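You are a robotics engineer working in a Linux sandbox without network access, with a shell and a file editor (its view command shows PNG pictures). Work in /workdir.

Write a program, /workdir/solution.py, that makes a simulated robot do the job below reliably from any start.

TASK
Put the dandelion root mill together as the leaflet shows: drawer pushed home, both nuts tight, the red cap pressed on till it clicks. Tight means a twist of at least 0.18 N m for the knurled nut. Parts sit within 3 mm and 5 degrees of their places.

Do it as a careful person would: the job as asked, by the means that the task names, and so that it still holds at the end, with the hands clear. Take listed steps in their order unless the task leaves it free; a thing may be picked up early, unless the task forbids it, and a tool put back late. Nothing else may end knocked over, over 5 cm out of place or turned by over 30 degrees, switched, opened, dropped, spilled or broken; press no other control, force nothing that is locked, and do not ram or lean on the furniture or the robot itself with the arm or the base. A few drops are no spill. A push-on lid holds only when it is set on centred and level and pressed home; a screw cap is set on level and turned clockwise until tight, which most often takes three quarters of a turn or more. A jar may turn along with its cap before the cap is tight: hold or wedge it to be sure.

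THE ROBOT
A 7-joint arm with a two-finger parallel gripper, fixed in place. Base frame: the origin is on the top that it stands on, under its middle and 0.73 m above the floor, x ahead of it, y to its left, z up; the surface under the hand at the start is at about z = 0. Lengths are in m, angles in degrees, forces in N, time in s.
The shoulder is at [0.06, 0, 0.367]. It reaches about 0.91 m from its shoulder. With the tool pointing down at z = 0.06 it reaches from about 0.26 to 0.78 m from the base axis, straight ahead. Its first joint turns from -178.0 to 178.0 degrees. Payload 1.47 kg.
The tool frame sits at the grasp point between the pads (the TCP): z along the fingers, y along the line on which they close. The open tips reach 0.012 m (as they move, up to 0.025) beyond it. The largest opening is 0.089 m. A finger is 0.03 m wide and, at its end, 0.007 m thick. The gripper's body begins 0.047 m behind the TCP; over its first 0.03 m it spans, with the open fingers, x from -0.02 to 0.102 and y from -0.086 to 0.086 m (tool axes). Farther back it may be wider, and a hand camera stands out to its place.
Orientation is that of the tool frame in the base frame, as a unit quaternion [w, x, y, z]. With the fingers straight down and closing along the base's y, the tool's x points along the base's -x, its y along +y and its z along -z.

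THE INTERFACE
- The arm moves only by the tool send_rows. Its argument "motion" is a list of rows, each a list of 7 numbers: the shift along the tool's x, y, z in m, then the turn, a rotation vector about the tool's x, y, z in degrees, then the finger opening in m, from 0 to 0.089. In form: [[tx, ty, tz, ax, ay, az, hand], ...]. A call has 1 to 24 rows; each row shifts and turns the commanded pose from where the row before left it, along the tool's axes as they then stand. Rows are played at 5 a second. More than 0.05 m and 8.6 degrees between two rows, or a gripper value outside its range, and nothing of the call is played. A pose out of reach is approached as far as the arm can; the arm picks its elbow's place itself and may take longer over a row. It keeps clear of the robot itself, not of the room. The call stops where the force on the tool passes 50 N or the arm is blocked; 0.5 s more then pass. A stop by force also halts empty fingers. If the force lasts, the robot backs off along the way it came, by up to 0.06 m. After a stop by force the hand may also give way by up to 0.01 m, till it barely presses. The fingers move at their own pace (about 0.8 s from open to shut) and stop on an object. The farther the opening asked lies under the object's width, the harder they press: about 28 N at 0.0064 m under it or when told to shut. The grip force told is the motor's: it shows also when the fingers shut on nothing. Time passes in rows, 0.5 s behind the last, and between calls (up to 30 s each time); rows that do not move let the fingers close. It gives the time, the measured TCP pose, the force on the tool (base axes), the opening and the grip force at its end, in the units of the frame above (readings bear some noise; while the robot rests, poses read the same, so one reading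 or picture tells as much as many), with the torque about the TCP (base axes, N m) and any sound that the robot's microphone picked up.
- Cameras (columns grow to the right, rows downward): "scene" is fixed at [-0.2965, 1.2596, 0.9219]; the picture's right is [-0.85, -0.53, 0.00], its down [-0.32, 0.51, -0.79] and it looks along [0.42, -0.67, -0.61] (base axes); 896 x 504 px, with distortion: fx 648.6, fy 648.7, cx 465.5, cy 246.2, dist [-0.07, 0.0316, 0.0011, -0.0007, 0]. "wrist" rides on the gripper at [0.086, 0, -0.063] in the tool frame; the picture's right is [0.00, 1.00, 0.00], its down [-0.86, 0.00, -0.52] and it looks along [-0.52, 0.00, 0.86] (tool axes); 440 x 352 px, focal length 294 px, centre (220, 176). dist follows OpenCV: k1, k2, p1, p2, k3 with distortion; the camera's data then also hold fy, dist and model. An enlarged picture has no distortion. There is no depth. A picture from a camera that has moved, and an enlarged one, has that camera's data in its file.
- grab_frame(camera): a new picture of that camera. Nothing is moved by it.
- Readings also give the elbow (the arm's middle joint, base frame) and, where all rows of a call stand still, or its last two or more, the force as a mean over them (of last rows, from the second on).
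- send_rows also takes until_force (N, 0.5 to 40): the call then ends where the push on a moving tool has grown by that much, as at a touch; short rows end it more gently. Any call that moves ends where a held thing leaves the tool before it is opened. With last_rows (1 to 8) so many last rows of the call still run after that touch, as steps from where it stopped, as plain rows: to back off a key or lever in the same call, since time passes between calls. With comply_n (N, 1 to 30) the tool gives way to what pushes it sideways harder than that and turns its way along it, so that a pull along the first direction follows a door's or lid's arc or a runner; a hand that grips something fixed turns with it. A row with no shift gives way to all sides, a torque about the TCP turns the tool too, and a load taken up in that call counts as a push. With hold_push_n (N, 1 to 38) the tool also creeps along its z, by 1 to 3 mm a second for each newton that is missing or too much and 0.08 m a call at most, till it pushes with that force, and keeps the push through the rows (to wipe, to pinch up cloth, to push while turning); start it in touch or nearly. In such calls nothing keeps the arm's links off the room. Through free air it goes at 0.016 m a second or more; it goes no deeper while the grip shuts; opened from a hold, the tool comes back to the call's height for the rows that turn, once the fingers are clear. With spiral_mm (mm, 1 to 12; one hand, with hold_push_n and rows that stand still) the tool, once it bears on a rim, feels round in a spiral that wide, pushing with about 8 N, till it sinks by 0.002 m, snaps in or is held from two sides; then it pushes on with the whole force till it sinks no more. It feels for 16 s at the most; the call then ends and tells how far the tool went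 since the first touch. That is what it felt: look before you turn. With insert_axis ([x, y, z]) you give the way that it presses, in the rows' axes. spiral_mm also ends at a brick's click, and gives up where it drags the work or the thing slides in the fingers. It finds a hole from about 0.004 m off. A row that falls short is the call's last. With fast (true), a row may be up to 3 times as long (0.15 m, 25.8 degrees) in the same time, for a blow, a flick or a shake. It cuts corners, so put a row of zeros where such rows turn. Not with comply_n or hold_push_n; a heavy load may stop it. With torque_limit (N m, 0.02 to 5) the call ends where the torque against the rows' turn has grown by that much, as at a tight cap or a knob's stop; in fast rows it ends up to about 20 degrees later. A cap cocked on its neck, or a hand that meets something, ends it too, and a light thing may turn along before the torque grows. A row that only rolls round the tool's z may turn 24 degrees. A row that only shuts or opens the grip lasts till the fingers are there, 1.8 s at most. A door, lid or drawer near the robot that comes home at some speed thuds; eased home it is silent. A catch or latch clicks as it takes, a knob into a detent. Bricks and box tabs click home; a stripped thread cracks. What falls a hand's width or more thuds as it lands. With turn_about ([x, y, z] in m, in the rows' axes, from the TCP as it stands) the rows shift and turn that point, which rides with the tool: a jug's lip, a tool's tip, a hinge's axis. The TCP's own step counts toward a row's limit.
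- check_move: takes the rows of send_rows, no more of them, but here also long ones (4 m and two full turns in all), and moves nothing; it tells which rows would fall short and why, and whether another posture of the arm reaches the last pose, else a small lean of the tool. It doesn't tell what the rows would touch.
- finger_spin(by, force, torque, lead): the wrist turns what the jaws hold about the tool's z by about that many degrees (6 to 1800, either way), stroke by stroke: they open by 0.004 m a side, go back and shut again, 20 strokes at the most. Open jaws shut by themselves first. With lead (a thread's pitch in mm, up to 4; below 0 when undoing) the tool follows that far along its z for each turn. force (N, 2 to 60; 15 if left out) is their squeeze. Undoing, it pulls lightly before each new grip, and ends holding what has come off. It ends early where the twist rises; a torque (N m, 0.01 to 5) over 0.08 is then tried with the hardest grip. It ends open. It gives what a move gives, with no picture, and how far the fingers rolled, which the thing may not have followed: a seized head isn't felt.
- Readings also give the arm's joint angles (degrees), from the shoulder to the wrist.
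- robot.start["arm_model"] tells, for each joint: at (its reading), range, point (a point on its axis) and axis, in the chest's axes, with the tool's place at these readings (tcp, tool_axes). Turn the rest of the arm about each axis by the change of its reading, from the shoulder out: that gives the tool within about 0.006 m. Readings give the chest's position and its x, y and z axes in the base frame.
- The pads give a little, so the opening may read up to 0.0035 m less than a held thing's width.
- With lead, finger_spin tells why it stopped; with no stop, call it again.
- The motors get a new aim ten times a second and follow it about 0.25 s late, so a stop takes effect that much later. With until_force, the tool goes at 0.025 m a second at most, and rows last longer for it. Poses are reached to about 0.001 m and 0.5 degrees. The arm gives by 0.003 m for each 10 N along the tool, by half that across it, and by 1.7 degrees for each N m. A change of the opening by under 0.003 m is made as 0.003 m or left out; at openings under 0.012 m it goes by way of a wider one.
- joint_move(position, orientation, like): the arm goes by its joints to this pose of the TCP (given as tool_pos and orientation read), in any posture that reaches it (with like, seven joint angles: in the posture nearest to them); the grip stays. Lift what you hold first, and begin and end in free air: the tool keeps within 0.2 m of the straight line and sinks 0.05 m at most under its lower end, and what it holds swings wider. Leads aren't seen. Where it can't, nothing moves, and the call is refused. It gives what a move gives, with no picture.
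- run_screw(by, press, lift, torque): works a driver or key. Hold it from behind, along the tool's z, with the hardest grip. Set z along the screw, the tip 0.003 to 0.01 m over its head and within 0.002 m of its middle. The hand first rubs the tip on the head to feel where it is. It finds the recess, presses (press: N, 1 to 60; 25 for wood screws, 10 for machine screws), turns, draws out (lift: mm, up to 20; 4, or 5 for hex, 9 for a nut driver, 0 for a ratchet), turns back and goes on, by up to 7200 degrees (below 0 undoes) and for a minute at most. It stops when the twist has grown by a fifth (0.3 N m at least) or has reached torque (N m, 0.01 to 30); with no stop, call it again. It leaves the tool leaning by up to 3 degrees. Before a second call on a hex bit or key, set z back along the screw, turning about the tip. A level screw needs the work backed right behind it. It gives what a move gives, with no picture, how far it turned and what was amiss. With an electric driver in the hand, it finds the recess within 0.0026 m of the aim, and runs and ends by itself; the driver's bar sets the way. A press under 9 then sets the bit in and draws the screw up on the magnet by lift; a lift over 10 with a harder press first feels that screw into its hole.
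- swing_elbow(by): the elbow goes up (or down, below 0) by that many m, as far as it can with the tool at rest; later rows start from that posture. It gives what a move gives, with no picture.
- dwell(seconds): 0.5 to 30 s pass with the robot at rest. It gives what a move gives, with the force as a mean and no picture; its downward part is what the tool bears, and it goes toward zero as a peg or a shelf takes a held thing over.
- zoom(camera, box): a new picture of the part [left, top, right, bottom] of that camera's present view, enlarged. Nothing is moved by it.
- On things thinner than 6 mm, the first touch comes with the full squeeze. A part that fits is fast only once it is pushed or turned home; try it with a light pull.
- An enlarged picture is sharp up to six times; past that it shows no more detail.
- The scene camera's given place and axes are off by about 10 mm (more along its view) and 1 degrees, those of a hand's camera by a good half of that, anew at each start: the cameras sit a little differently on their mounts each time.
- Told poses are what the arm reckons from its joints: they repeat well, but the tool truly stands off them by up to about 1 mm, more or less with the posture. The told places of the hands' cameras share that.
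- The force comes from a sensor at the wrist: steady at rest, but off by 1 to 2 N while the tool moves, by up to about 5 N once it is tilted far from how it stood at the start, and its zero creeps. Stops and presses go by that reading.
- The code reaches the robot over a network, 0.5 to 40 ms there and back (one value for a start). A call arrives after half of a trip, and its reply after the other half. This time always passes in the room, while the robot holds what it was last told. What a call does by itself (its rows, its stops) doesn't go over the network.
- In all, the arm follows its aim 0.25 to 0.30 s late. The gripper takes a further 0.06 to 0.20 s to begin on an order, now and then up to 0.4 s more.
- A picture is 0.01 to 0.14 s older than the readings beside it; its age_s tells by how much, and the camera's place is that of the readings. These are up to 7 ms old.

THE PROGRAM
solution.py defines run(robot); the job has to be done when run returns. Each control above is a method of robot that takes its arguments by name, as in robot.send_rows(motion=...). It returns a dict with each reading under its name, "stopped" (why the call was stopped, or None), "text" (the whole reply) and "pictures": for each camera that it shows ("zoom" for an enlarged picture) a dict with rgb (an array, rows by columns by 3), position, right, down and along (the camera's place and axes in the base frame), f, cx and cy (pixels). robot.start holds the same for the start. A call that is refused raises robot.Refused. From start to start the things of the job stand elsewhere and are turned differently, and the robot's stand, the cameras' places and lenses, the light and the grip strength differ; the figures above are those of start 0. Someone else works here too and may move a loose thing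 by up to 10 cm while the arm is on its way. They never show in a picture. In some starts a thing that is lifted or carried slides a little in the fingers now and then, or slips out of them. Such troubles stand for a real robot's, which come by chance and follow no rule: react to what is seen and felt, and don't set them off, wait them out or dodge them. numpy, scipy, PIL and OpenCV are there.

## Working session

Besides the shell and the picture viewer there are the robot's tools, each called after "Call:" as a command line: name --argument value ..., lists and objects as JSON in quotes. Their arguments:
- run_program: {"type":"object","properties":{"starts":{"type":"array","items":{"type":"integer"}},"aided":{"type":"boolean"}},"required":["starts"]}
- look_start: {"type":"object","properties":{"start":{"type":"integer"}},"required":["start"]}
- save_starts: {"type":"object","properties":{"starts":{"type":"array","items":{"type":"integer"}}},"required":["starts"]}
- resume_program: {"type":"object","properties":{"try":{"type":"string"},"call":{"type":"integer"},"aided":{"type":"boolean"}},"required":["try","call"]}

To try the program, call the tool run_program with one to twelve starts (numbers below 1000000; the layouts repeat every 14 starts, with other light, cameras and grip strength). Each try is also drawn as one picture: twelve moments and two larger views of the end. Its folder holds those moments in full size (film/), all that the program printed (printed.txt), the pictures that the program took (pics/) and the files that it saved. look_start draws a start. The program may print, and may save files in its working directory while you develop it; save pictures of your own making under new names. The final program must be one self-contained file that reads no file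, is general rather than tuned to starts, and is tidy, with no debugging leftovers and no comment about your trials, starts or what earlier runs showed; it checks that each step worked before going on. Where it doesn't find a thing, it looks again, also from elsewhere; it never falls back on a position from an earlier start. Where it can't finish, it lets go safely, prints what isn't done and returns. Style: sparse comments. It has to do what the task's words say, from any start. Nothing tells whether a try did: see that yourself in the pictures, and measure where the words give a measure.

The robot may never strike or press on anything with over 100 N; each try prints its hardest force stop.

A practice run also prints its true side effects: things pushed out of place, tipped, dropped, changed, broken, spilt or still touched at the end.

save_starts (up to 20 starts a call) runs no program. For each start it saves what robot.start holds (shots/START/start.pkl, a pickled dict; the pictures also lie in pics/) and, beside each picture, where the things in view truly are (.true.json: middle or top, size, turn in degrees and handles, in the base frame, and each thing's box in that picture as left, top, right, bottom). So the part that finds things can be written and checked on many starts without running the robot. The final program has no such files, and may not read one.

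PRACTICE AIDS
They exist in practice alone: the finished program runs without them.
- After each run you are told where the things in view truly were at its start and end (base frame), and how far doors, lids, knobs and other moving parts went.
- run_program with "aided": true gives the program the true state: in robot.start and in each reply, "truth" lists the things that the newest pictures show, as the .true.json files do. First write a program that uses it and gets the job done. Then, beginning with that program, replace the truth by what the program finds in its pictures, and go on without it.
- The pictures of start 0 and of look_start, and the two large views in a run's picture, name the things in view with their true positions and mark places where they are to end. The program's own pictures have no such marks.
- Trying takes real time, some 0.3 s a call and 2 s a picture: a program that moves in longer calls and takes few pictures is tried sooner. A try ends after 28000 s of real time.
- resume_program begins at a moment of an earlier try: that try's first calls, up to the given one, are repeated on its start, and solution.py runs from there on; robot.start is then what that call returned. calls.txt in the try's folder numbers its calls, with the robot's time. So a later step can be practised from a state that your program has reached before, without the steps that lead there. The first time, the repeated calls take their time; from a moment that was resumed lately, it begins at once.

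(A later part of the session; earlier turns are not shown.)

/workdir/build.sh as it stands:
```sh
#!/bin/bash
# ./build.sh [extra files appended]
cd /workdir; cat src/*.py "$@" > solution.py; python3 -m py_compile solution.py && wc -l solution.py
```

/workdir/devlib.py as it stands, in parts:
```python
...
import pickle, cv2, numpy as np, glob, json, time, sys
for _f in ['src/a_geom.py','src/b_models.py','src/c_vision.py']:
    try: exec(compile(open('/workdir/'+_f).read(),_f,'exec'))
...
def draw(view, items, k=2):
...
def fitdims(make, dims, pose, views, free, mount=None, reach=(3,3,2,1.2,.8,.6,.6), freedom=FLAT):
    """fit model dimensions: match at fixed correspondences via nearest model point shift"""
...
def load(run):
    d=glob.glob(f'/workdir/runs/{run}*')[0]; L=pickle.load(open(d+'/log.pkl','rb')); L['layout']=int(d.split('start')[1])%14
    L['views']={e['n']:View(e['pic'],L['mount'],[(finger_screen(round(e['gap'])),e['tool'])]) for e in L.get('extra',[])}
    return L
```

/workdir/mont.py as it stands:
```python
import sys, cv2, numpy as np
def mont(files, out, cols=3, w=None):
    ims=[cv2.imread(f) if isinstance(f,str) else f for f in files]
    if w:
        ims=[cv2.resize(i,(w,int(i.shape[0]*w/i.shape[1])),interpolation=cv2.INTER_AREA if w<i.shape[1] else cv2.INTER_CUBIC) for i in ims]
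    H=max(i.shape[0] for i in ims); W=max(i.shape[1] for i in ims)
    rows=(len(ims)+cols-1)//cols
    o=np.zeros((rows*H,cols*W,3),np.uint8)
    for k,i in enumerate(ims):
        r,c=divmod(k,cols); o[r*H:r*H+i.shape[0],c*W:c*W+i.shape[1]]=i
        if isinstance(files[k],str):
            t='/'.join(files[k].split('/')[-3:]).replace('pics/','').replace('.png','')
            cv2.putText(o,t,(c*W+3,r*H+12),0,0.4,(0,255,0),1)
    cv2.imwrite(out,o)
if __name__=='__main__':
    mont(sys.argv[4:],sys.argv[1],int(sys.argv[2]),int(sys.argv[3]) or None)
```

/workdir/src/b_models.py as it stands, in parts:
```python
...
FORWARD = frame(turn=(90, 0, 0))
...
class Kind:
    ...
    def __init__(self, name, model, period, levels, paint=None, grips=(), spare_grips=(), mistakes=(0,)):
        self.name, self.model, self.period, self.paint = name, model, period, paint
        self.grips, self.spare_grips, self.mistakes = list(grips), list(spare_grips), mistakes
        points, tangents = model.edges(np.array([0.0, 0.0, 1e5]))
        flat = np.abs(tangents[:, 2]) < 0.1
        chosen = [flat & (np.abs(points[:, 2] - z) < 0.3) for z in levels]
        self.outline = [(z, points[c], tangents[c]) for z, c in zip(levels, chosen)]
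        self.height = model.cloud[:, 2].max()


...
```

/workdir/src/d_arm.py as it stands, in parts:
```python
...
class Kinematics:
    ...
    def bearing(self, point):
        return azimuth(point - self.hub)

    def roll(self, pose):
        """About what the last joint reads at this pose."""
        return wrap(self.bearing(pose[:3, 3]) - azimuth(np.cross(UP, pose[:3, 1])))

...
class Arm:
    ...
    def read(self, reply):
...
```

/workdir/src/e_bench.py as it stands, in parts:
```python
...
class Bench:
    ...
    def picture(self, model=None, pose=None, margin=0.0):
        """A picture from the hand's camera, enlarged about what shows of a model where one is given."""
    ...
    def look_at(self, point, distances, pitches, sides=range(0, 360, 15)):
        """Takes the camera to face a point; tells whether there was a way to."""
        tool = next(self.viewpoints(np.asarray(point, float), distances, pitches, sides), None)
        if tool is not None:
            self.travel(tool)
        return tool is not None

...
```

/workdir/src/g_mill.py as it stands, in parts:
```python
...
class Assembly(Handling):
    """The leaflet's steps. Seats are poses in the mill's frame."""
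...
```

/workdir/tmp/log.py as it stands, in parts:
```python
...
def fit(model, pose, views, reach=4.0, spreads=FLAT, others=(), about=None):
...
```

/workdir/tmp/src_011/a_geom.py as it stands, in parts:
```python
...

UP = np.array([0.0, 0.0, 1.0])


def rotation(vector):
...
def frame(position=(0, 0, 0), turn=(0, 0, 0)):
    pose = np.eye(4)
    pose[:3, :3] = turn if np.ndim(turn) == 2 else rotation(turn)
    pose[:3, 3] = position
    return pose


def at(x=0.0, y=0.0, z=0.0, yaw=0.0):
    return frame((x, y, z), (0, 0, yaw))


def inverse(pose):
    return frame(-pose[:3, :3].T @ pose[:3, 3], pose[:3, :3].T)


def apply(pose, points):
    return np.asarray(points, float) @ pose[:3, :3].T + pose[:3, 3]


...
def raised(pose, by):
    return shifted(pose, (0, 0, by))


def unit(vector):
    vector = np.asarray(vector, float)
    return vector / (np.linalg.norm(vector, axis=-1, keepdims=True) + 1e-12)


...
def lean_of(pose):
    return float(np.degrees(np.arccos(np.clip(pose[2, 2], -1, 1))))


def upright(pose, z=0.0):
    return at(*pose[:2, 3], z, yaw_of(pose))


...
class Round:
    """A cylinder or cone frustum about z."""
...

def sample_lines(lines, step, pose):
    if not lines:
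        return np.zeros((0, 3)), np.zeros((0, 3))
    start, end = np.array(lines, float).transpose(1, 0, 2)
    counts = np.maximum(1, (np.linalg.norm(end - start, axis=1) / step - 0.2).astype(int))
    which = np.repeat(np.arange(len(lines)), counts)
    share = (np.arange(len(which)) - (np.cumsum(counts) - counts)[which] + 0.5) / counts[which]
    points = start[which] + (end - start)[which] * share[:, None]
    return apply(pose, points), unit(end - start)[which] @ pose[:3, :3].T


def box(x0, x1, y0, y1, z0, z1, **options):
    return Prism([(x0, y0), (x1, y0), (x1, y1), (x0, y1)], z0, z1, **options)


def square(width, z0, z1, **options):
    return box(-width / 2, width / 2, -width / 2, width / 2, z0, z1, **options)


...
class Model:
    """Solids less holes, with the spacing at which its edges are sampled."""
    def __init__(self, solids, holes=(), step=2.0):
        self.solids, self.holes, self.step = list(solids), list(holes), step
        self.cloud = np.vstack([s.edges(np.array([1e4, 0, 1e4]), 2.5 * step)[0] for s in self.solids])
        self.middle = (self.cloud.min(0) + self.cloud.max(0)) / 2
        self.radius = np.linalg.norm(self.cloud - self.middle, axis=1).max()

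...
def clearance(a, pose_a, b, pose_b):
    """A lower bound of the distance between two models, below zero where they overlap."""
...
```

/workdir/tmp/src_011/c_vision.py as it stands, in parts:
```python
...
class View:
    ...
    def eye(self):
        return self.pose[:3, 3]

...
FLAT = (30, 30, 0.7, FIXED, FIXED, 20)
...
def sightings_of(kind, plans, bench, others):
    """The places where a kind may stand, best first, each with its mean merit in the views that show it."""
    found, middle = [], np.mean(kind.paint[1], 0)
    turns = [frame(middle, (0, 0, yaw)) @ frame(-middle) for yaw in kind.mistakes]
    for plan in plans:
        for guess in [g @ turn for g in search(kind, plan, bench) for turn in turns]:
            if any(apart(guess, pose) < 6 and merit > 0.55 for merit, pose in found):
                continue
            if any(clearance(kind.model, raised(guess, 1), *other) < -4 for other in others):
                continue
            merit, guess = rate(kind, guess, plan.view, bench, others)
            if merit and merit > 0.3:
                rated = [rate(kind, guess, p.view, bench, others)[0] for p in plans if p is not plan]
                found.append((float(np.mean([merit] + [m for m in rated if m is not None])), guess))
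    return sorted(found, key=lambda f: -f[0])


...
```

View /workdir/tmp/m.png

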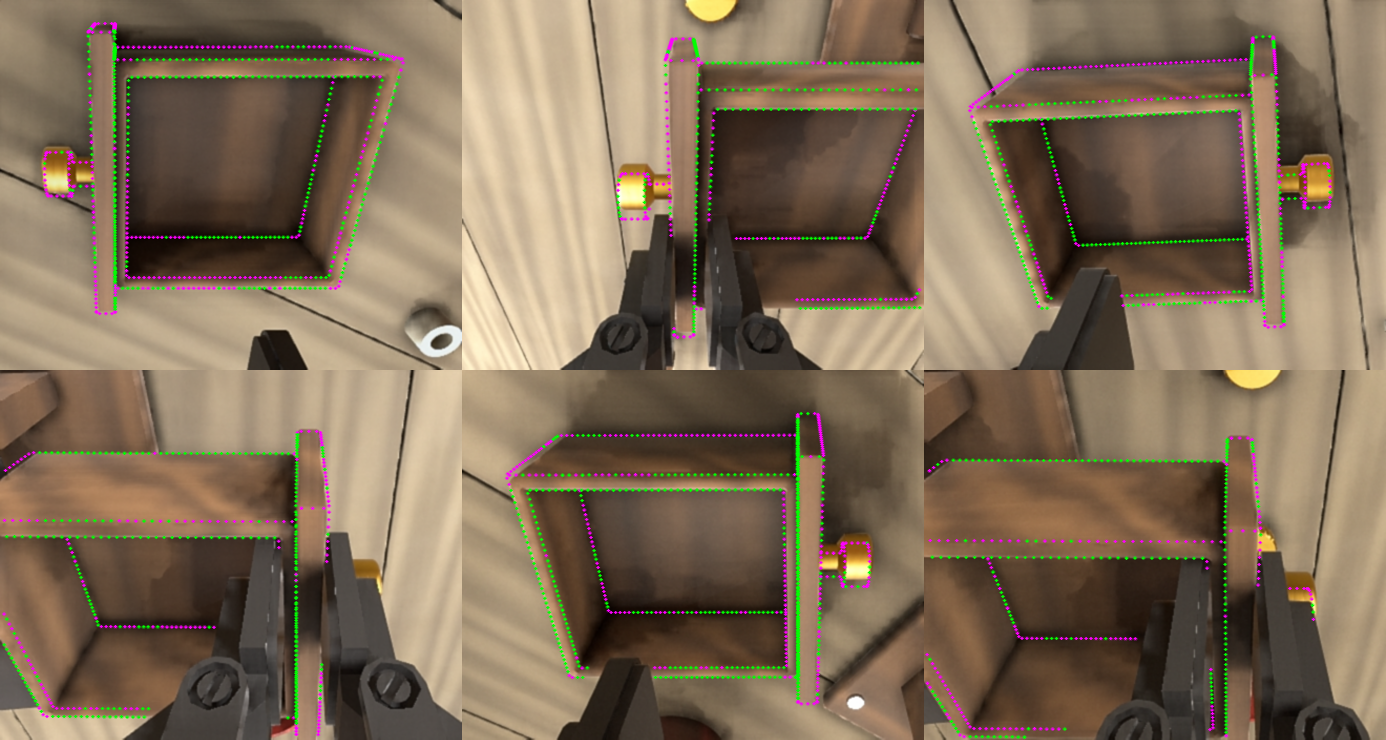

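```bash
cd /workdir && python3 - <<'E'
s=open('src/a_geom.py').read()
s=s.replace('''def sample_lines(''','''class Board:
    """A box with rounded edges, which show only where they form its outline."""

    def __init__(self, x0, x1, y0, y1, z0, z1, rounding=1.5):
        self.sharp, self.r = box(x0, x1, y0, y1, z0, z1), rounding
        self.centre = np.array([x0 + x1, y0 + y1, z0 + z1]) / 2
        self.core = np.abs([x1 - x0, y1 - y0, z1 - z0]) / 2 - rounding

    def distance(self, points):
        q = np.abs(points - self.centre) - self.core
        return np.linalg.norm(np.maximum(q, 0), axis=-1) + np.minimum(q.max(-1), 0) - self.r

    def edges(self, eye, step):
        if np.linalg.norm(eye) > FAR / 2:
            return self.sharp.edges(eye, step)
        lines = []
        for k in range(3):
            along, b, c = np.roll(np.eye(3), -k, 0)
            for out in (b + c, b - c, c - b, -b - c):
                middle = self.centre + out * self.core
                normal = unit(np.cross(along, eye - middle))
                normal *= np.sign(normal @ out)
                if (normal * out).min() > -1e-6:
                    lines.append([middle + self.r * normal + end * along * self.core for end in (-1, 1)])
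        return sample_lines(lines, step, np.eye(4))


def sample_lines(''')
s=s.replace('''UP = np.array([0.0, 0.0, 1.0])
''','''UP = np.array([0.0, 0.0, 1.0])
FAR = 1e5
''')
s=s.replace("s.edges(np.array([1e4, 0, 1e4]), 2.5 * step)","s.edges(np.array([FAR, 0, FAR]), 2.5 * step)")
open('src/a_geom.py','w').write(s)
s=open('src/b_models.py').read()
s=s.replace("model.edges(np.array([0.0, 0.0, 1e5]))","model.edges(UP * FAR)")
open('src/b_models.py','w').write(s)
E
cat > tmp/d6.py <<'E'
from devlib import *
from tmp.d5 import get
def make(d,r=1.5):
    return Model([Board(-d['w'],-d['iw'],0,d['l'],0,d['h'],r),Board(d['iw'],d['w'],0,d['l'],0,d['h'],r),Board(-d['w'],d['w'],d['i1'],d['l'],0,d['h'],r),
      Board(-d['w'],d['w'],-3,d['i0'],0,d['h'],r),box(-38,38,3,86,0,d['fl'],rims=()),Board(-d['fw'],d['fw'],-d['ft'],0,d['f0'],d['fh'],r),
      Round(d['r1'],7,d['k0']-2,at(z=d['kz'])@FORWARD,rims=()),Round(d['r1'],d['k0']-2,d['k0'],at(z=d['kz'])@FORWARD,rims=(),top_radius=d['r2'],flanks=False),Round(d['r2'],d['k0'],d['k1'],at(z=d['kz'])@FORWARD,rims=(1,))],
      [box(-d['iw'],d['iw'],d['i0'],d['i1'],d['fl'],20,rims=(0,))],2.0)
D=dict(w=42,l=90,h=41,fw=50,ft=7,fh=47.5,f0=0,r1=4.5,r2=8.25,k0=18,k1=27,kz=23,iw=37,i0=4.5,i1=85,fl=4.5)
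pics=[get(*a) for a in (('012_start15',46),('012_start15',54),('012_start15',74),('012_start15',84),('011',41),('011',50),('012_start15',64))]
import io,contextlib
for it in range(3):
  ims=[];ds=[];m=make(D)
  for r,v in pics:
    sp=FLAT if r['who']=='inspect' else (3,3,.5,.5,.5,1)
    res=sorted((fit(m,r['before']@at(x,0),[v],2,sp) for x in (-6,-3,0,3,6)),key=lambda f:-f[1])
    print(r['n'],[((inverse(r['before'])@p)[:3,3].round(1).tolist(),round(s,2)) for p,s in res[:4]])
    with contextlib.redirect_stdout(io.StringIO()): d,p=fitdims(make,D,res[0][0],[v],list(D),reach=(1.5,1.2,.8,.6),freedom=(1,1,.1,1e-4,1e-4,1))
    ds.append(d); ims.append(draw(v,[(m,res[0][0])],1.05))
  print({k:[round(float(d[k]),1) for d in ds] for k in D} if it==2 else '')
  D={k:float(np.median([d[k] for d in ds])) for k in D}; print({k:round(v,1) for k,v in D.items()})
cv2.imwrite('tmp/m.png',np.vstack([np.hstack(ims[:3]),np.hstack(ims[3:6])]))
E
./py tmp/d6.py
```

```text
46 [([-0.3, -0.3, 1.3], 0.54), ([3.0, -0.3, 0.4], 0.52), ([-5.0, -0.3, 1.3], 0.47), ([-2.0, -0.3, 1.6], 0.47)]
54 [([4.4, 0.2, -1.6], 0.72), ([5.8, -0.1, -0.3], 0.66), ([1.1, -0.3, 0.2], 0.54), ([-6.9, -0.1, -0.2], 0.5)]
74 [([-0.0, -0.2, 0.4], 0.67), ([-0.0, -0.2, 0.4], 0.67), ([3.0, -0.3, 0.6], 0.65), ([4.5, -0.3, 0.6], 0.59)]
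84 [([2.2, 0.5, 0.7], 0.77), ([2.2, 0.4, 0.8], 0.77), ([5.5, 0.7, 0.2], 0.48), ([-1.8, 0.4, 0.3], 0.46)]
41 [([0.1, -0.3, 1.0], 0.67), ([0.1, -0.3, 1.0], 0.67), ([5.1, -0.1, 1.1], 0.55), ([3.0, -0.2, 0.7], 0.51)]
50 [([2.8, -0.4, 1.0], 0.77), ([2.8, -0.4, 1.0], 0.77), ([5.4, -0.3, 0.4], 0.47), ([-1.3, -0.9, 0.9], 0.44)]
64 [([5.7, -0.3, 0.2], 0.59), ([0.1, -0.5, -0.8], 0.58), ([-2.7, -0.5, -0.2], 0.56), ([-4.8, -0.6, -0.1], 0.55)]

{'w': 41.5, 'l': 89.1, 'h': 41.8, 'fw': 49.8, 'ft': 7.0, 'fh': 48.0, 'f0': -0.0, 'r1': 5.2, 'r2': 9.0, 'k0': 18.0, 'k1': 26.9, 'kz': 23.8, 'iw': 36.8, 'i0': 4.2, 'i1': 84.3, 'fl': 5.9}
46 [([3.0, -0.2, -0.3], 0.67), ([0.4, -0.1, 0.9], 0.58), ([6.7, -0.2, 1.4], 0.48), ([-2.2, -0.2, 1.3], 0.47)]
54 [([3.8, 0.7, 0.3], 0.71), ([5.1, 0.2, -0.4], 0.64), ([-0.1, 0.8, 0.4], 0.6), ([-1.6, -0.1, -0.5], 0.53)]
74 [([0.6, -0.2, 1.0], 0.72), ([0.6, -0.2, 1.1], 0.72), ([3.2, -0.2, 1.0], 0.66), ([5.3, -0.2, 1.1], 0.64)]
84 [([2.5, 0.5, 0.5], 0.76), ([2.5, 0.5, 0.5], 0.76), ([6.7, 0.7, 0.3], 0.5), ([-1.1, 0.6, 0.3], 0.42)]
41 [([0.7, -0.2, 1.4], 0.73), ([0.7, -0.2, 1.4], 0.73), ([5.2, -0.1, 1.3], 0.62), ([3.3, -0.1, 1.1], 0.6)]
50 [([3.0, -0.3, 0.7], 0.68), ([3.0, -0.4, 0.7], 0.65), ([-2.5, -0.6, 0.6], 0.53), ([6.5, -0.1, 0.1], 0.47)]
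64 [([-2.1, -0.4, -0.8], 0.6), ([-0.3, -0.3, -0.7], 0.58), ([-5.4, 0.1, -0.0], 0.53), ([6.1, -0.5, 0.1], 0.52)]

{'w': 40.3, 'l': 87.5, 'h': 43.7, 'fw': 49.1, 'ft': 7.0, 'fh': 48.7, 'f0': 0.0, 'r1': 5.8, 'r2': 9.1, 'k0': 18.0, 'k1': 26.4, 'kz': 24.4, 'iw': 36.6, 'i0': 4.0, 'i1': 83.3, 'fl': 7.0}
46 [([1.9, -0.0, 1.8], 0.79), ([-0.1, -0.0, 1.8], 0.63), ([-2.2, -0.1, 2.0], 0.54), ([5.3, -0.0, 1.9], 0.52)]
54 [([2.5, 0.8, 0.2], 0.73), ([0.9, -0.3, -0.2], 0.59), ([6.3, -0.2, -0.5], 0.54), ([-2.3, -0.2, -0.3], 0.49)]
74 [([1.9, -0.2, 1.9], 0.8), ([1.9, -0.2, 1.8], 0.79), ([6.3, -0.2, 1.9], 0.63), ([-0.7, -0.2, 1.8], 0.55)]
84 [([3.5, 0.5, 0.0], 0.78), ([3.5, 0.5, 0.0], 0.78), ([-0.1, 0.4, 0.0], 0.48), ([-7.2, 0.1, 0.3], 0.43)]
41 [([2.1, -0.1, 2.1], 0.72), ([1.8, -0.1, 0.2], 0.69), ([6.4, -0.0, 1.9], 0.61), ([-4.3, -0.1, 2.0], 0.47)]
50 [([4.0, -0.6, 0.3], 0.73), ([4.1, -0.6, 0.4], 0.72), ([0.7, -0.9, 0.7], 0.6), ([-1.5, -0.7, 0.5], 0.51)]
64 [([-3.3, -0.2, -0.5], 0.61), ([-1.4, -0.3, -0.3], 0.59), ([5.9, -0.3, 0.2], 0.57), ([-5.8, -0.3, -0.1], 0.55)]
{'w': [40.2, 40.1, 40.1, 40.3, 40.0, 40.2, 40.2], 'l': [87.6, 87.5, 87.1, 87.9, 86.9, 87.6, 87.5], 'h': [44.2, 44.1, 44.5, 43.6, 44.5, 43.6, 43.9], 'fw': [48.6, 48.6, 48.8, 49.1, 48.6, 48.8, 48.3], 'ft': [6.9, 6.8, 7.1, 6.7, 7.0, 6.8, 7.0], 'fh': [48.8, 48.3, 48.8, 48.4, 49.8, 50.2, 48.3], 'f0': [0.2, 0.7, 0.8, 0.3, 0.2, -0.6, 0.0], 'r1': [6.0, 6.0, 6.3, 5.8, 5.8, 5.8, 6.2], 'r2': [9.5, 9.7, 9.3, 9.6, 9.7, 7.8, 9.5], 'k0': [18.0, 18.0, 18.0, 18.0, 18.0, 18.0, 18.0], 'k1': [26.0, 26.1, 26.9, 26.5, 25.9, 27.3, 25.6], 'kz': [24.9, 23.4, 23.9, 23.3, 23.6, 22.0, 25.3], 'iw': [36.2, 36.6, 36.5, 36.6, 36.3, 36.5, 36.9], 'i0': [4.2, 3.9, 3.9, 4.0, 3.8, 3.6, 4.2], 'i1': [83.5, 84.2, 83.7, 82.6, 82.6, 82.1, 83.4], 'fl': [7.7, 6.9, 6.5, 7.8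, 8.9, 7.6, 6.3]}
{'w': 40.2, 'l': 87.5, 'h': 44.1, 'fw': 48.6, 'ft': 6.9, 'fh': 48.8, 'f0': 0.2, 'r1': 6.0, 'r2': 9.5, 'k0': 18.0, 'k1': 26.1, 'kz': 23.6, 'iw': 36.5, 'i0': 3.9, 'i1': 83.4, 'fl': 7.6}
```

View /workdir/tmp/m.png

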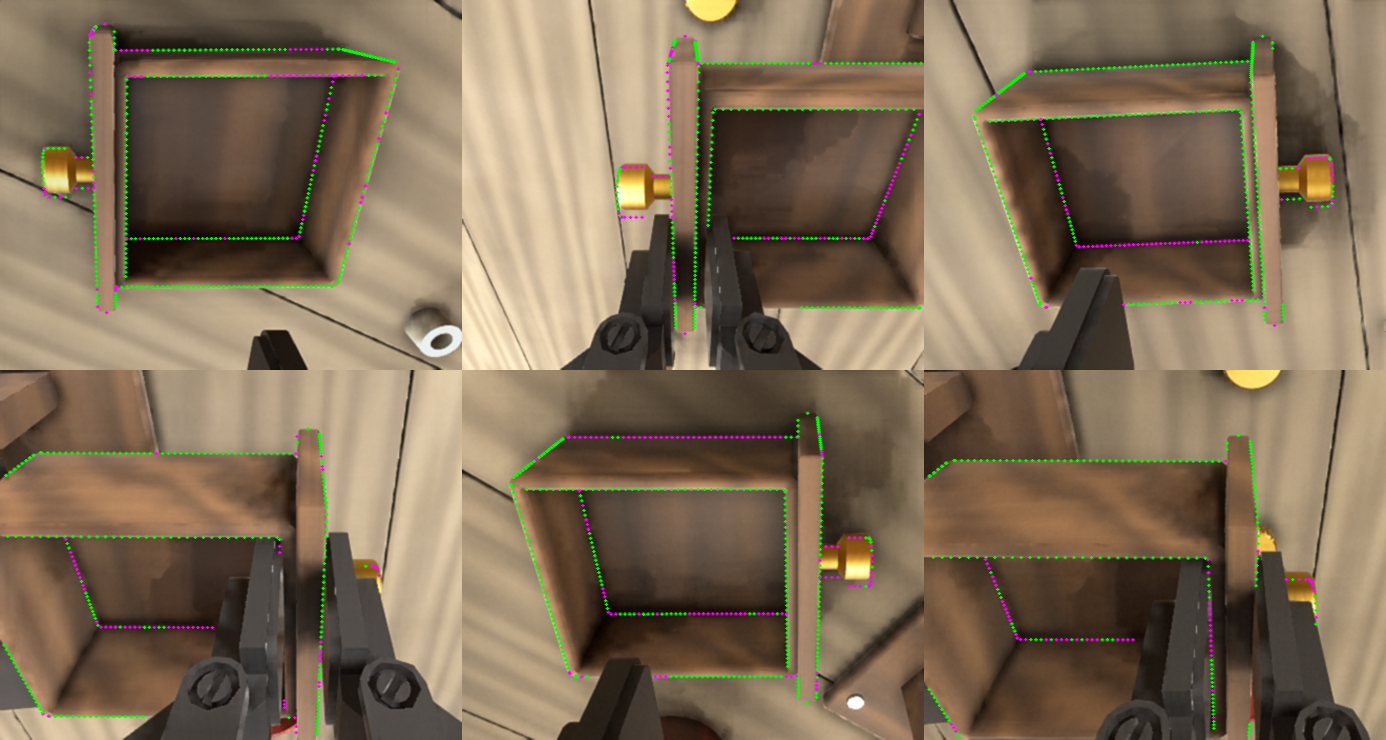

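```bash
cd /workdir && python3 - <<'E'
s=open('src/c_vision.py').read()
s=s.replace('''            if any(clearance(kind.model, raised(guess, 1), *other) < -4 for other in others):
                continue
''','''            if any(overlap(kind.model, guess, *other) for other in others):
                continue
''')
open('src/c_vision.py','w').write(s)
s=open('src/a_geom.py').read()
s=s.rstrip('\n')+'''


def overlap(a, pose_a, b, pose_b):
    """Tells whether two models stand in each other."""
    between = np.linalg.norm(apply(pose_a, a.middle) - apply(pose_b, b.middle))
    return between < 10 or clearance(a, raised(pose_a, 1), b, pose_b) < -4


'''
open('src/a_geom.py','w').write(s)
E
cat > tmp/photo.py <<'E'


def _photos(self):
    for t in (self.drawer, self.crank, self.holder, self.hopper, self.nuts[0]):
        b = self.arm.chain.bearing(t.middle)
        for roll, pitch in ((-120, 15), (-60, -25), (0, 20), (60, -10), (120, 15)):
            if self.look_at(t.middle, (210, 260, 300), (pitch, 0), [b - roll + k for k in (0, -15, 15)]):
                v = self.picture(t.model, t.pose, 12)
                _PICS.append(dict(n=_S['n'], pic=dict(v.picture), tool=self.arm.pose, gap=self.arm.gap, name=t.kind.name, pose=t.pose))
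_i2 = Assembly.__init__
def _i3(self, robot):
    _i2(self, robot); self.todo[2:] = [('photos', lambda: _photos(self))]
Assembly.__init__ = _i3
E
./build.sh tmp/log.py tmp/photo.py
```

```text
1685 solution.py
```

Call:
run_program --starts '[17]'

```text
start 17: the program ran to its end; ended at 245 s after 125 calls; force stops 0; side effects: none; picture: runs/013_start17/film.png
truly, at the start (base frame, m): grounds drawer middle [0.25, 0.336, 0.024], turned 127.0 degrees; ring burr middle [0.571, 0.224, 0.011], turned -25.0 degrees; burr spindle middle [0.598, 0.385, 0.073], turned 1.0 degrees; mill hopper middle [0.303, 0.204, 0.023], turned -88.0 degrees; bearing bridge middle [0.578, 0.119, 0.01], turned 152.0 degrees; spacer collar middle [0.217, 0.495, 0.008], turned 68.0 degrees; mill crank middle [0.317, 0.493, 0.017], turned 175.0 degrees; knurled nut middle [0.38, 0.205, 0.008], turned 122.0 degrees; knurled nut middle [0.481, 0.207, 0.008], turned 30.0 degrees; spindle cap middle [0.136, 0.363, 0.009], turned -124.0 degrees; spindle holder middle [0.598, 0.385, 0.01], turned 1.0 degrees
truly, at the end (base frame, m): grounds drawer middle [0.25, 0.336, 0.024], turned 127.0 degrees; ring burr middle [0.571, 0.224, 0.011], turned -25.0 degrees; burr spindle middle [0.598, 0.385, 0.073], turned 1.0 degrees; mill hopper middle [0.303, 0.204, 0.023], turned -88.0 degrees; bearing bridge middle [0.578, 0.119, 0.01], turned 152.0 degrees; spacer collar middle [0.217, 0.495, 0.008], turned 68.0 degrees; mill crank middle [0.317, 0.493, 0.017], turned 175.0 degrees; knurled nut middle [0.38, 0.205, 0.008], turned 122.0 degrees; knurled nut middle [0.481, 0.207, 0.008], turned 30.0 degrees; spindle cap middle [0.136, 0.363, 0.009], turned -124.0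 degrees; spindle holder middle [0.598, 0.385, 0.01], turned 1.0 degrees
The mill is put together.
```

```bash
cd /workdir && cat > tmp/d7.py <<'E'
from devlib import *
L=load('013')
def shots(name): 
    E=[e for e in L['extra'] if e.get('name')==name]
    return [L['views'][e['n']] for e in E],E[0]['pose']
if __name__=='__main__':
    rows=[]
    for name in ('drawer','crank','spindle holder'):
        vs,p=shots(name); ims=[cv2.resize(draw(v,[],1),(275,220),interpolation=cv2.INTER_AREA) for v in vs]
        while len(ims)<5: ims.append(ims[0]*0)
        rows.append(np.hstack(ims))
    cv2.imwrite('tmp/m.png',np.vstack(rows))
E
./py tmp/d7.py; cat runs/013*/log.txt | cut -c1-200 | head
```

```text
0 == finding the mill (t=0 real=0)
19 mill [420.9 370.4 -0.3] 0.0 mount [-0.2 2.4 -3.] [-0.1 0.3 -0.5]
19 == finding the parts (t=47 real=51)
19 find
37 found
125 end t 244.9 real 216
```

View /workdir/tmp/m.png

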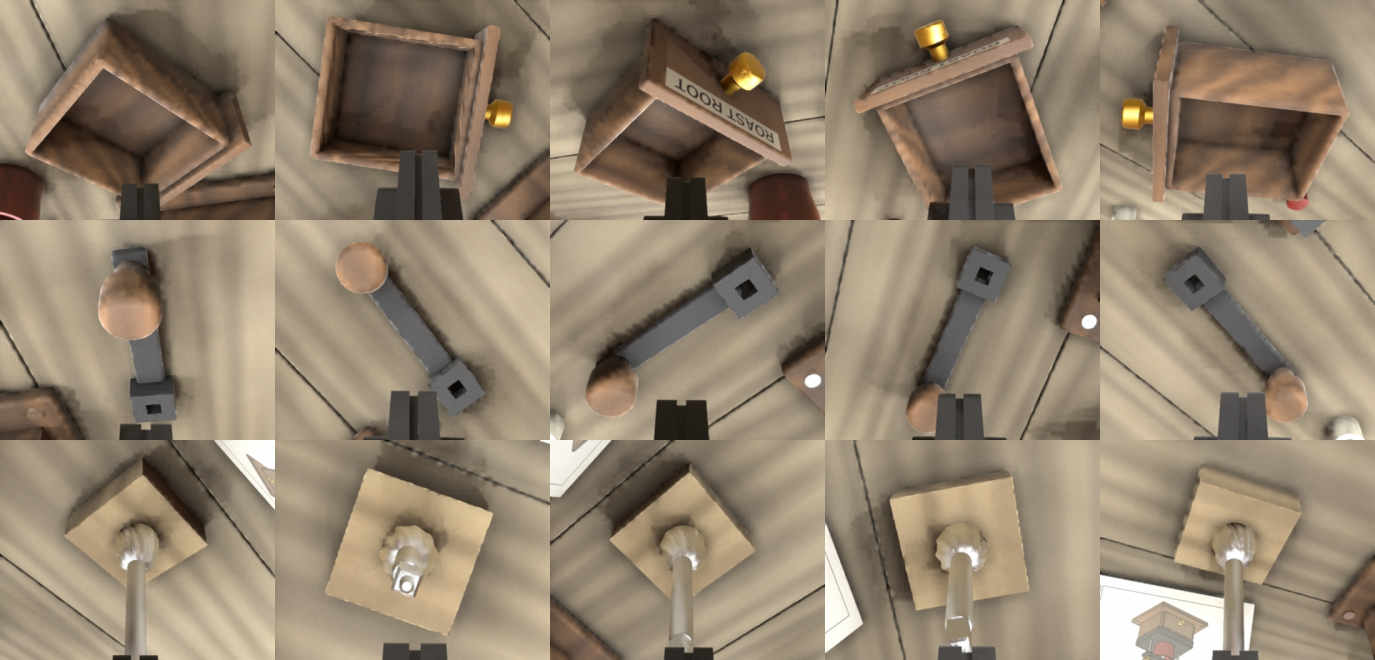

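```bash
cd /workdir && cat > tmp/d8.py <<'E'
from devlib import *
from tmp.d7 import shots
def make(d):
    r=d['r']
    return Model([Board(-d['w'],-d['iw'],0,d['l'],0,d['h'],r),Board(d['iw'],d['w'],0,d['l'],0,d['h'],r),Board(-d['w'],d['w'],d['i1'],d['l'],0,d['h'],r),
      Board(-d['w'],d['w'],-3,d['i0'],0,d['h'],r),box(-38,38,3,86,0,d['fl'],rims=()),Board(-d['fw'],d['fw'],-d['ft'],0,0,d['fh'],d['rf']),
      Round(d['r1'],7,d['k0']-2.5,at(z=d['kz'])@FORWARD,rims=()),Round(d['r1'],d['k0']-2.5,d['k0'],at(z=d['kz'])@FORWARD,rims=(),top_radius=d['r2'],flanks=False),Round(d['r2'],d['k0'],d['k1'],at(z=d['kz'])@FORWARD,rims=(1,))],
      [box(-d['iw'],d['iw'],d['i0'],d['i1'],d['fl'],20,rims=(0,))],2.0)
D=dict(w=41.5,l=89,h=42,fw=50,ft=7,fh=48,r1=5,r2=9,k0=18,k1=26.5,kz=23,iw=36.5,i0=4.5,i1=84,fl=5.5,r=1.5,rf=1.5)
vs,p=shots('drawer'); p=upright(p)
p=max((fit(make(D),p@at(x,y),vs,3) for x in (-4,0,4) for y in (-3,0,3)),key=lambda f:f[1])[0]
for it in range(4):
    D,p=fitdims(make,D,p,vs,list(D),reach=(2.5,2,1.2,.8,.6),freedom=(3,3,.3,1e-4,1e-4,2)); print([round(fit(make(D),p,[v],1)[1],2) for v in vs])
row1=[cv2.resize(draw(v,[(make(D),p)],1),(440,352)) for v in vs[:3]]
def mk(d):
    return Model([square(d['hw'],0,d['hh']),box(11,d['al'],-d['aw'],d['aw'],d['a0'],d['a1']),Round(d['k0'],d['a1'],d['z1'],at(d['kx']),rims=(),top_radius=d['k1']),
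       Round(d['k1'],d['z1'],d['z2'],at(d['kx']),rims=(),top_radius=d['k2']),Round(d['k2'],d['z2'],d['z2']+1,at(d['kx']),rims=(0,),top_radius=d['k2']-3,flanks=False)],[square(d['sq'],-.01,d['hh']+.01)],1.5)
C=dict(hw=22,hh=12.3,al=88,aw=7,a0=0,a1=5.7,k0=7,k1=11.5,k2=12,z1=20,z2=29,kx=78,sq=7.4)
vs,p=shots('crank'); p=upright(p)@frame((0,0,0.4),(0,-1.9,0))
for it in range(4):
    C,p=fitdims(mk,C,p,vs,list(C),reach=(2.5,2,1.2,.8,.6),freedom=(3,3,.3,1e-4,2,2)); print([round(fit(mk(C),p,[v],1)[1],2) for v in vs], lean_of(p))
row2=[cv2.resize(draw(v,[(mk(C),p)],1),(440,352)) for v in (vs[0],vs[2],vs[4])]
cv2.imwrite('tmp/m.png',np.vstack([np.hstack(row1),np.hstack(row2)]))
E
./py tmp/d8.py
```

```text
{'w': 41.64, 'l': 89.72, 'h': 44.25, 'fw': 50.21, 'ft': 6.96, 'fh': 48.92, 'r1': 5.16, 'r2': 9.07, 'k0': 18.0, 'k1': 27.16, 'kz': 20.17, 'iw': 37.39, 'i0': 4.23, 'i1': 85.53, 'fl': 6.14, 'r': 1.64, 'rf': 1.22} [275.16 353.64  -0.6 ] [ -0.    -0.   127.12]
[0.78, 0.94, 0.81, 0.84, 0.75]
{'w': 41.66, 'l': 89.77, 'h': 44.36, 'fw': 50.24, 'ft': 6.97, 'fh': 49.02, 'r1': 5.16, 'r2': 9.07, 'k0': 18.0, 'k1': 27.17, 'kz': 20.23, 'iw': 37.35, 'i0': 4.27, 'i1': 85.45, 'fl': 6.68, 'r': 1.84, 'rf': 1.3} [275.15 353.63  -0.66] [ -0.    -0.   127.11]
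[0.78, 0.94, 0.8, 0.83, 0.75]
{'w': 41.67, 'l': 89.79, 'h': 44.49, 'fw': 50.35, 'ft': 6.99, 'fh': 49.21, 'r1': 5.16, 'r2': 9.07, 'k0': 18.0, 'k1': 27.16, 'kz': 20.31, 'iw': 37.35, 'i0': 4.27, 'i1': 85.44, 'fl': 6.81, 'r': 1.94, 'rf': 1.48} [275.15 353.63  -0.72] [ -0.    -0.   127.11]
[0.79, 0.92, 0.79, 0.82, 0.76]
{'w': 41.67, 'l': 89.79, 'h': 44.51, 'fw': 50.36, 'ft': 6.99, 'fh': 49.22, 'r1': 5.16, 'r2': 9.07, 'k0': 18.0, 'k1': 27.16, 'kz': 20.32, 'iw': 37.35, 'i0': 4.27, 'i1': 85.44, 'fl': 6.83, 'r': 1.96, 'rf': 1.48} [275.15 353.63  -0.73] [ -0.    -0.   127.11]
[0.78, 0.93, 0.8, 0.82, 0.75]
{'hw': 21.63, 'hh': 12.78, 'al': 86.54, 'aw': 7.01, 'a0': 2.37, 'a1': 3.64, 'k0': 6.26, 'k1': 12.12, 'k2': 11.94, 'z1': 20.32, 'z2': 30.81, 'kx': 77.83, 'sq': 7.61} [357.36 488.57  -0.01] [ -0.67   0.07 174.89]
[0.8, 0.87, 0.75, 0.85, 0.84] 0.44380177494909884
{'hw': 21.6, 'hh': 12.79, 'al': 87.19, 'aw': 7.06, 'a0': 3.67, 'a1': 3.67, 'k0': 5.96, 'k1': 12.07, 'k2': 11.95, 'z1': 20.48, 'z2': 31.17, 'kx': 77.76, 'sq': 7.62} [357.4  488.59   0.02] [ -1.14   0.09 174.88]
[0.83, 0.87, 0.73, 0.85, 0.85] 0.7458302631919573
{'hw': 21.6, 'hh': 12.79, 'al': 87.22, 'aw': 7.05, 'a0': 3.67, 'a1': 3.66, 'k0': 5.95, 'k1': 12.09, 'k2': 11.96, 'z1': 20.45, 'z2': 31.14, 'kx': 77.75, 'sq': 7.63} [357.4  488.59   0.02] [ -1.11   0.09 174.87]
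[0.82, 0.86, 0.73, 0.85, 0.85] 0.7304894318949481
{'hw': 21.6, 'hh': 12.78, 'al': 87.23, 'aw': 7.06, 'a0': 3.66, 'a1': 3.65, 'k0': 5.95, 'k1': 12.11, 'k2': 11.93, 'z1': 20.56, 'z2': 31.26, 'kx': 77.74, 'sq': 7.62} [357.41 488.59   0.03] [ -1.14   0.09 174.87]
[0.83, 0.86, 0.74, 0.85, 0.85] 0.7519508992498336
```

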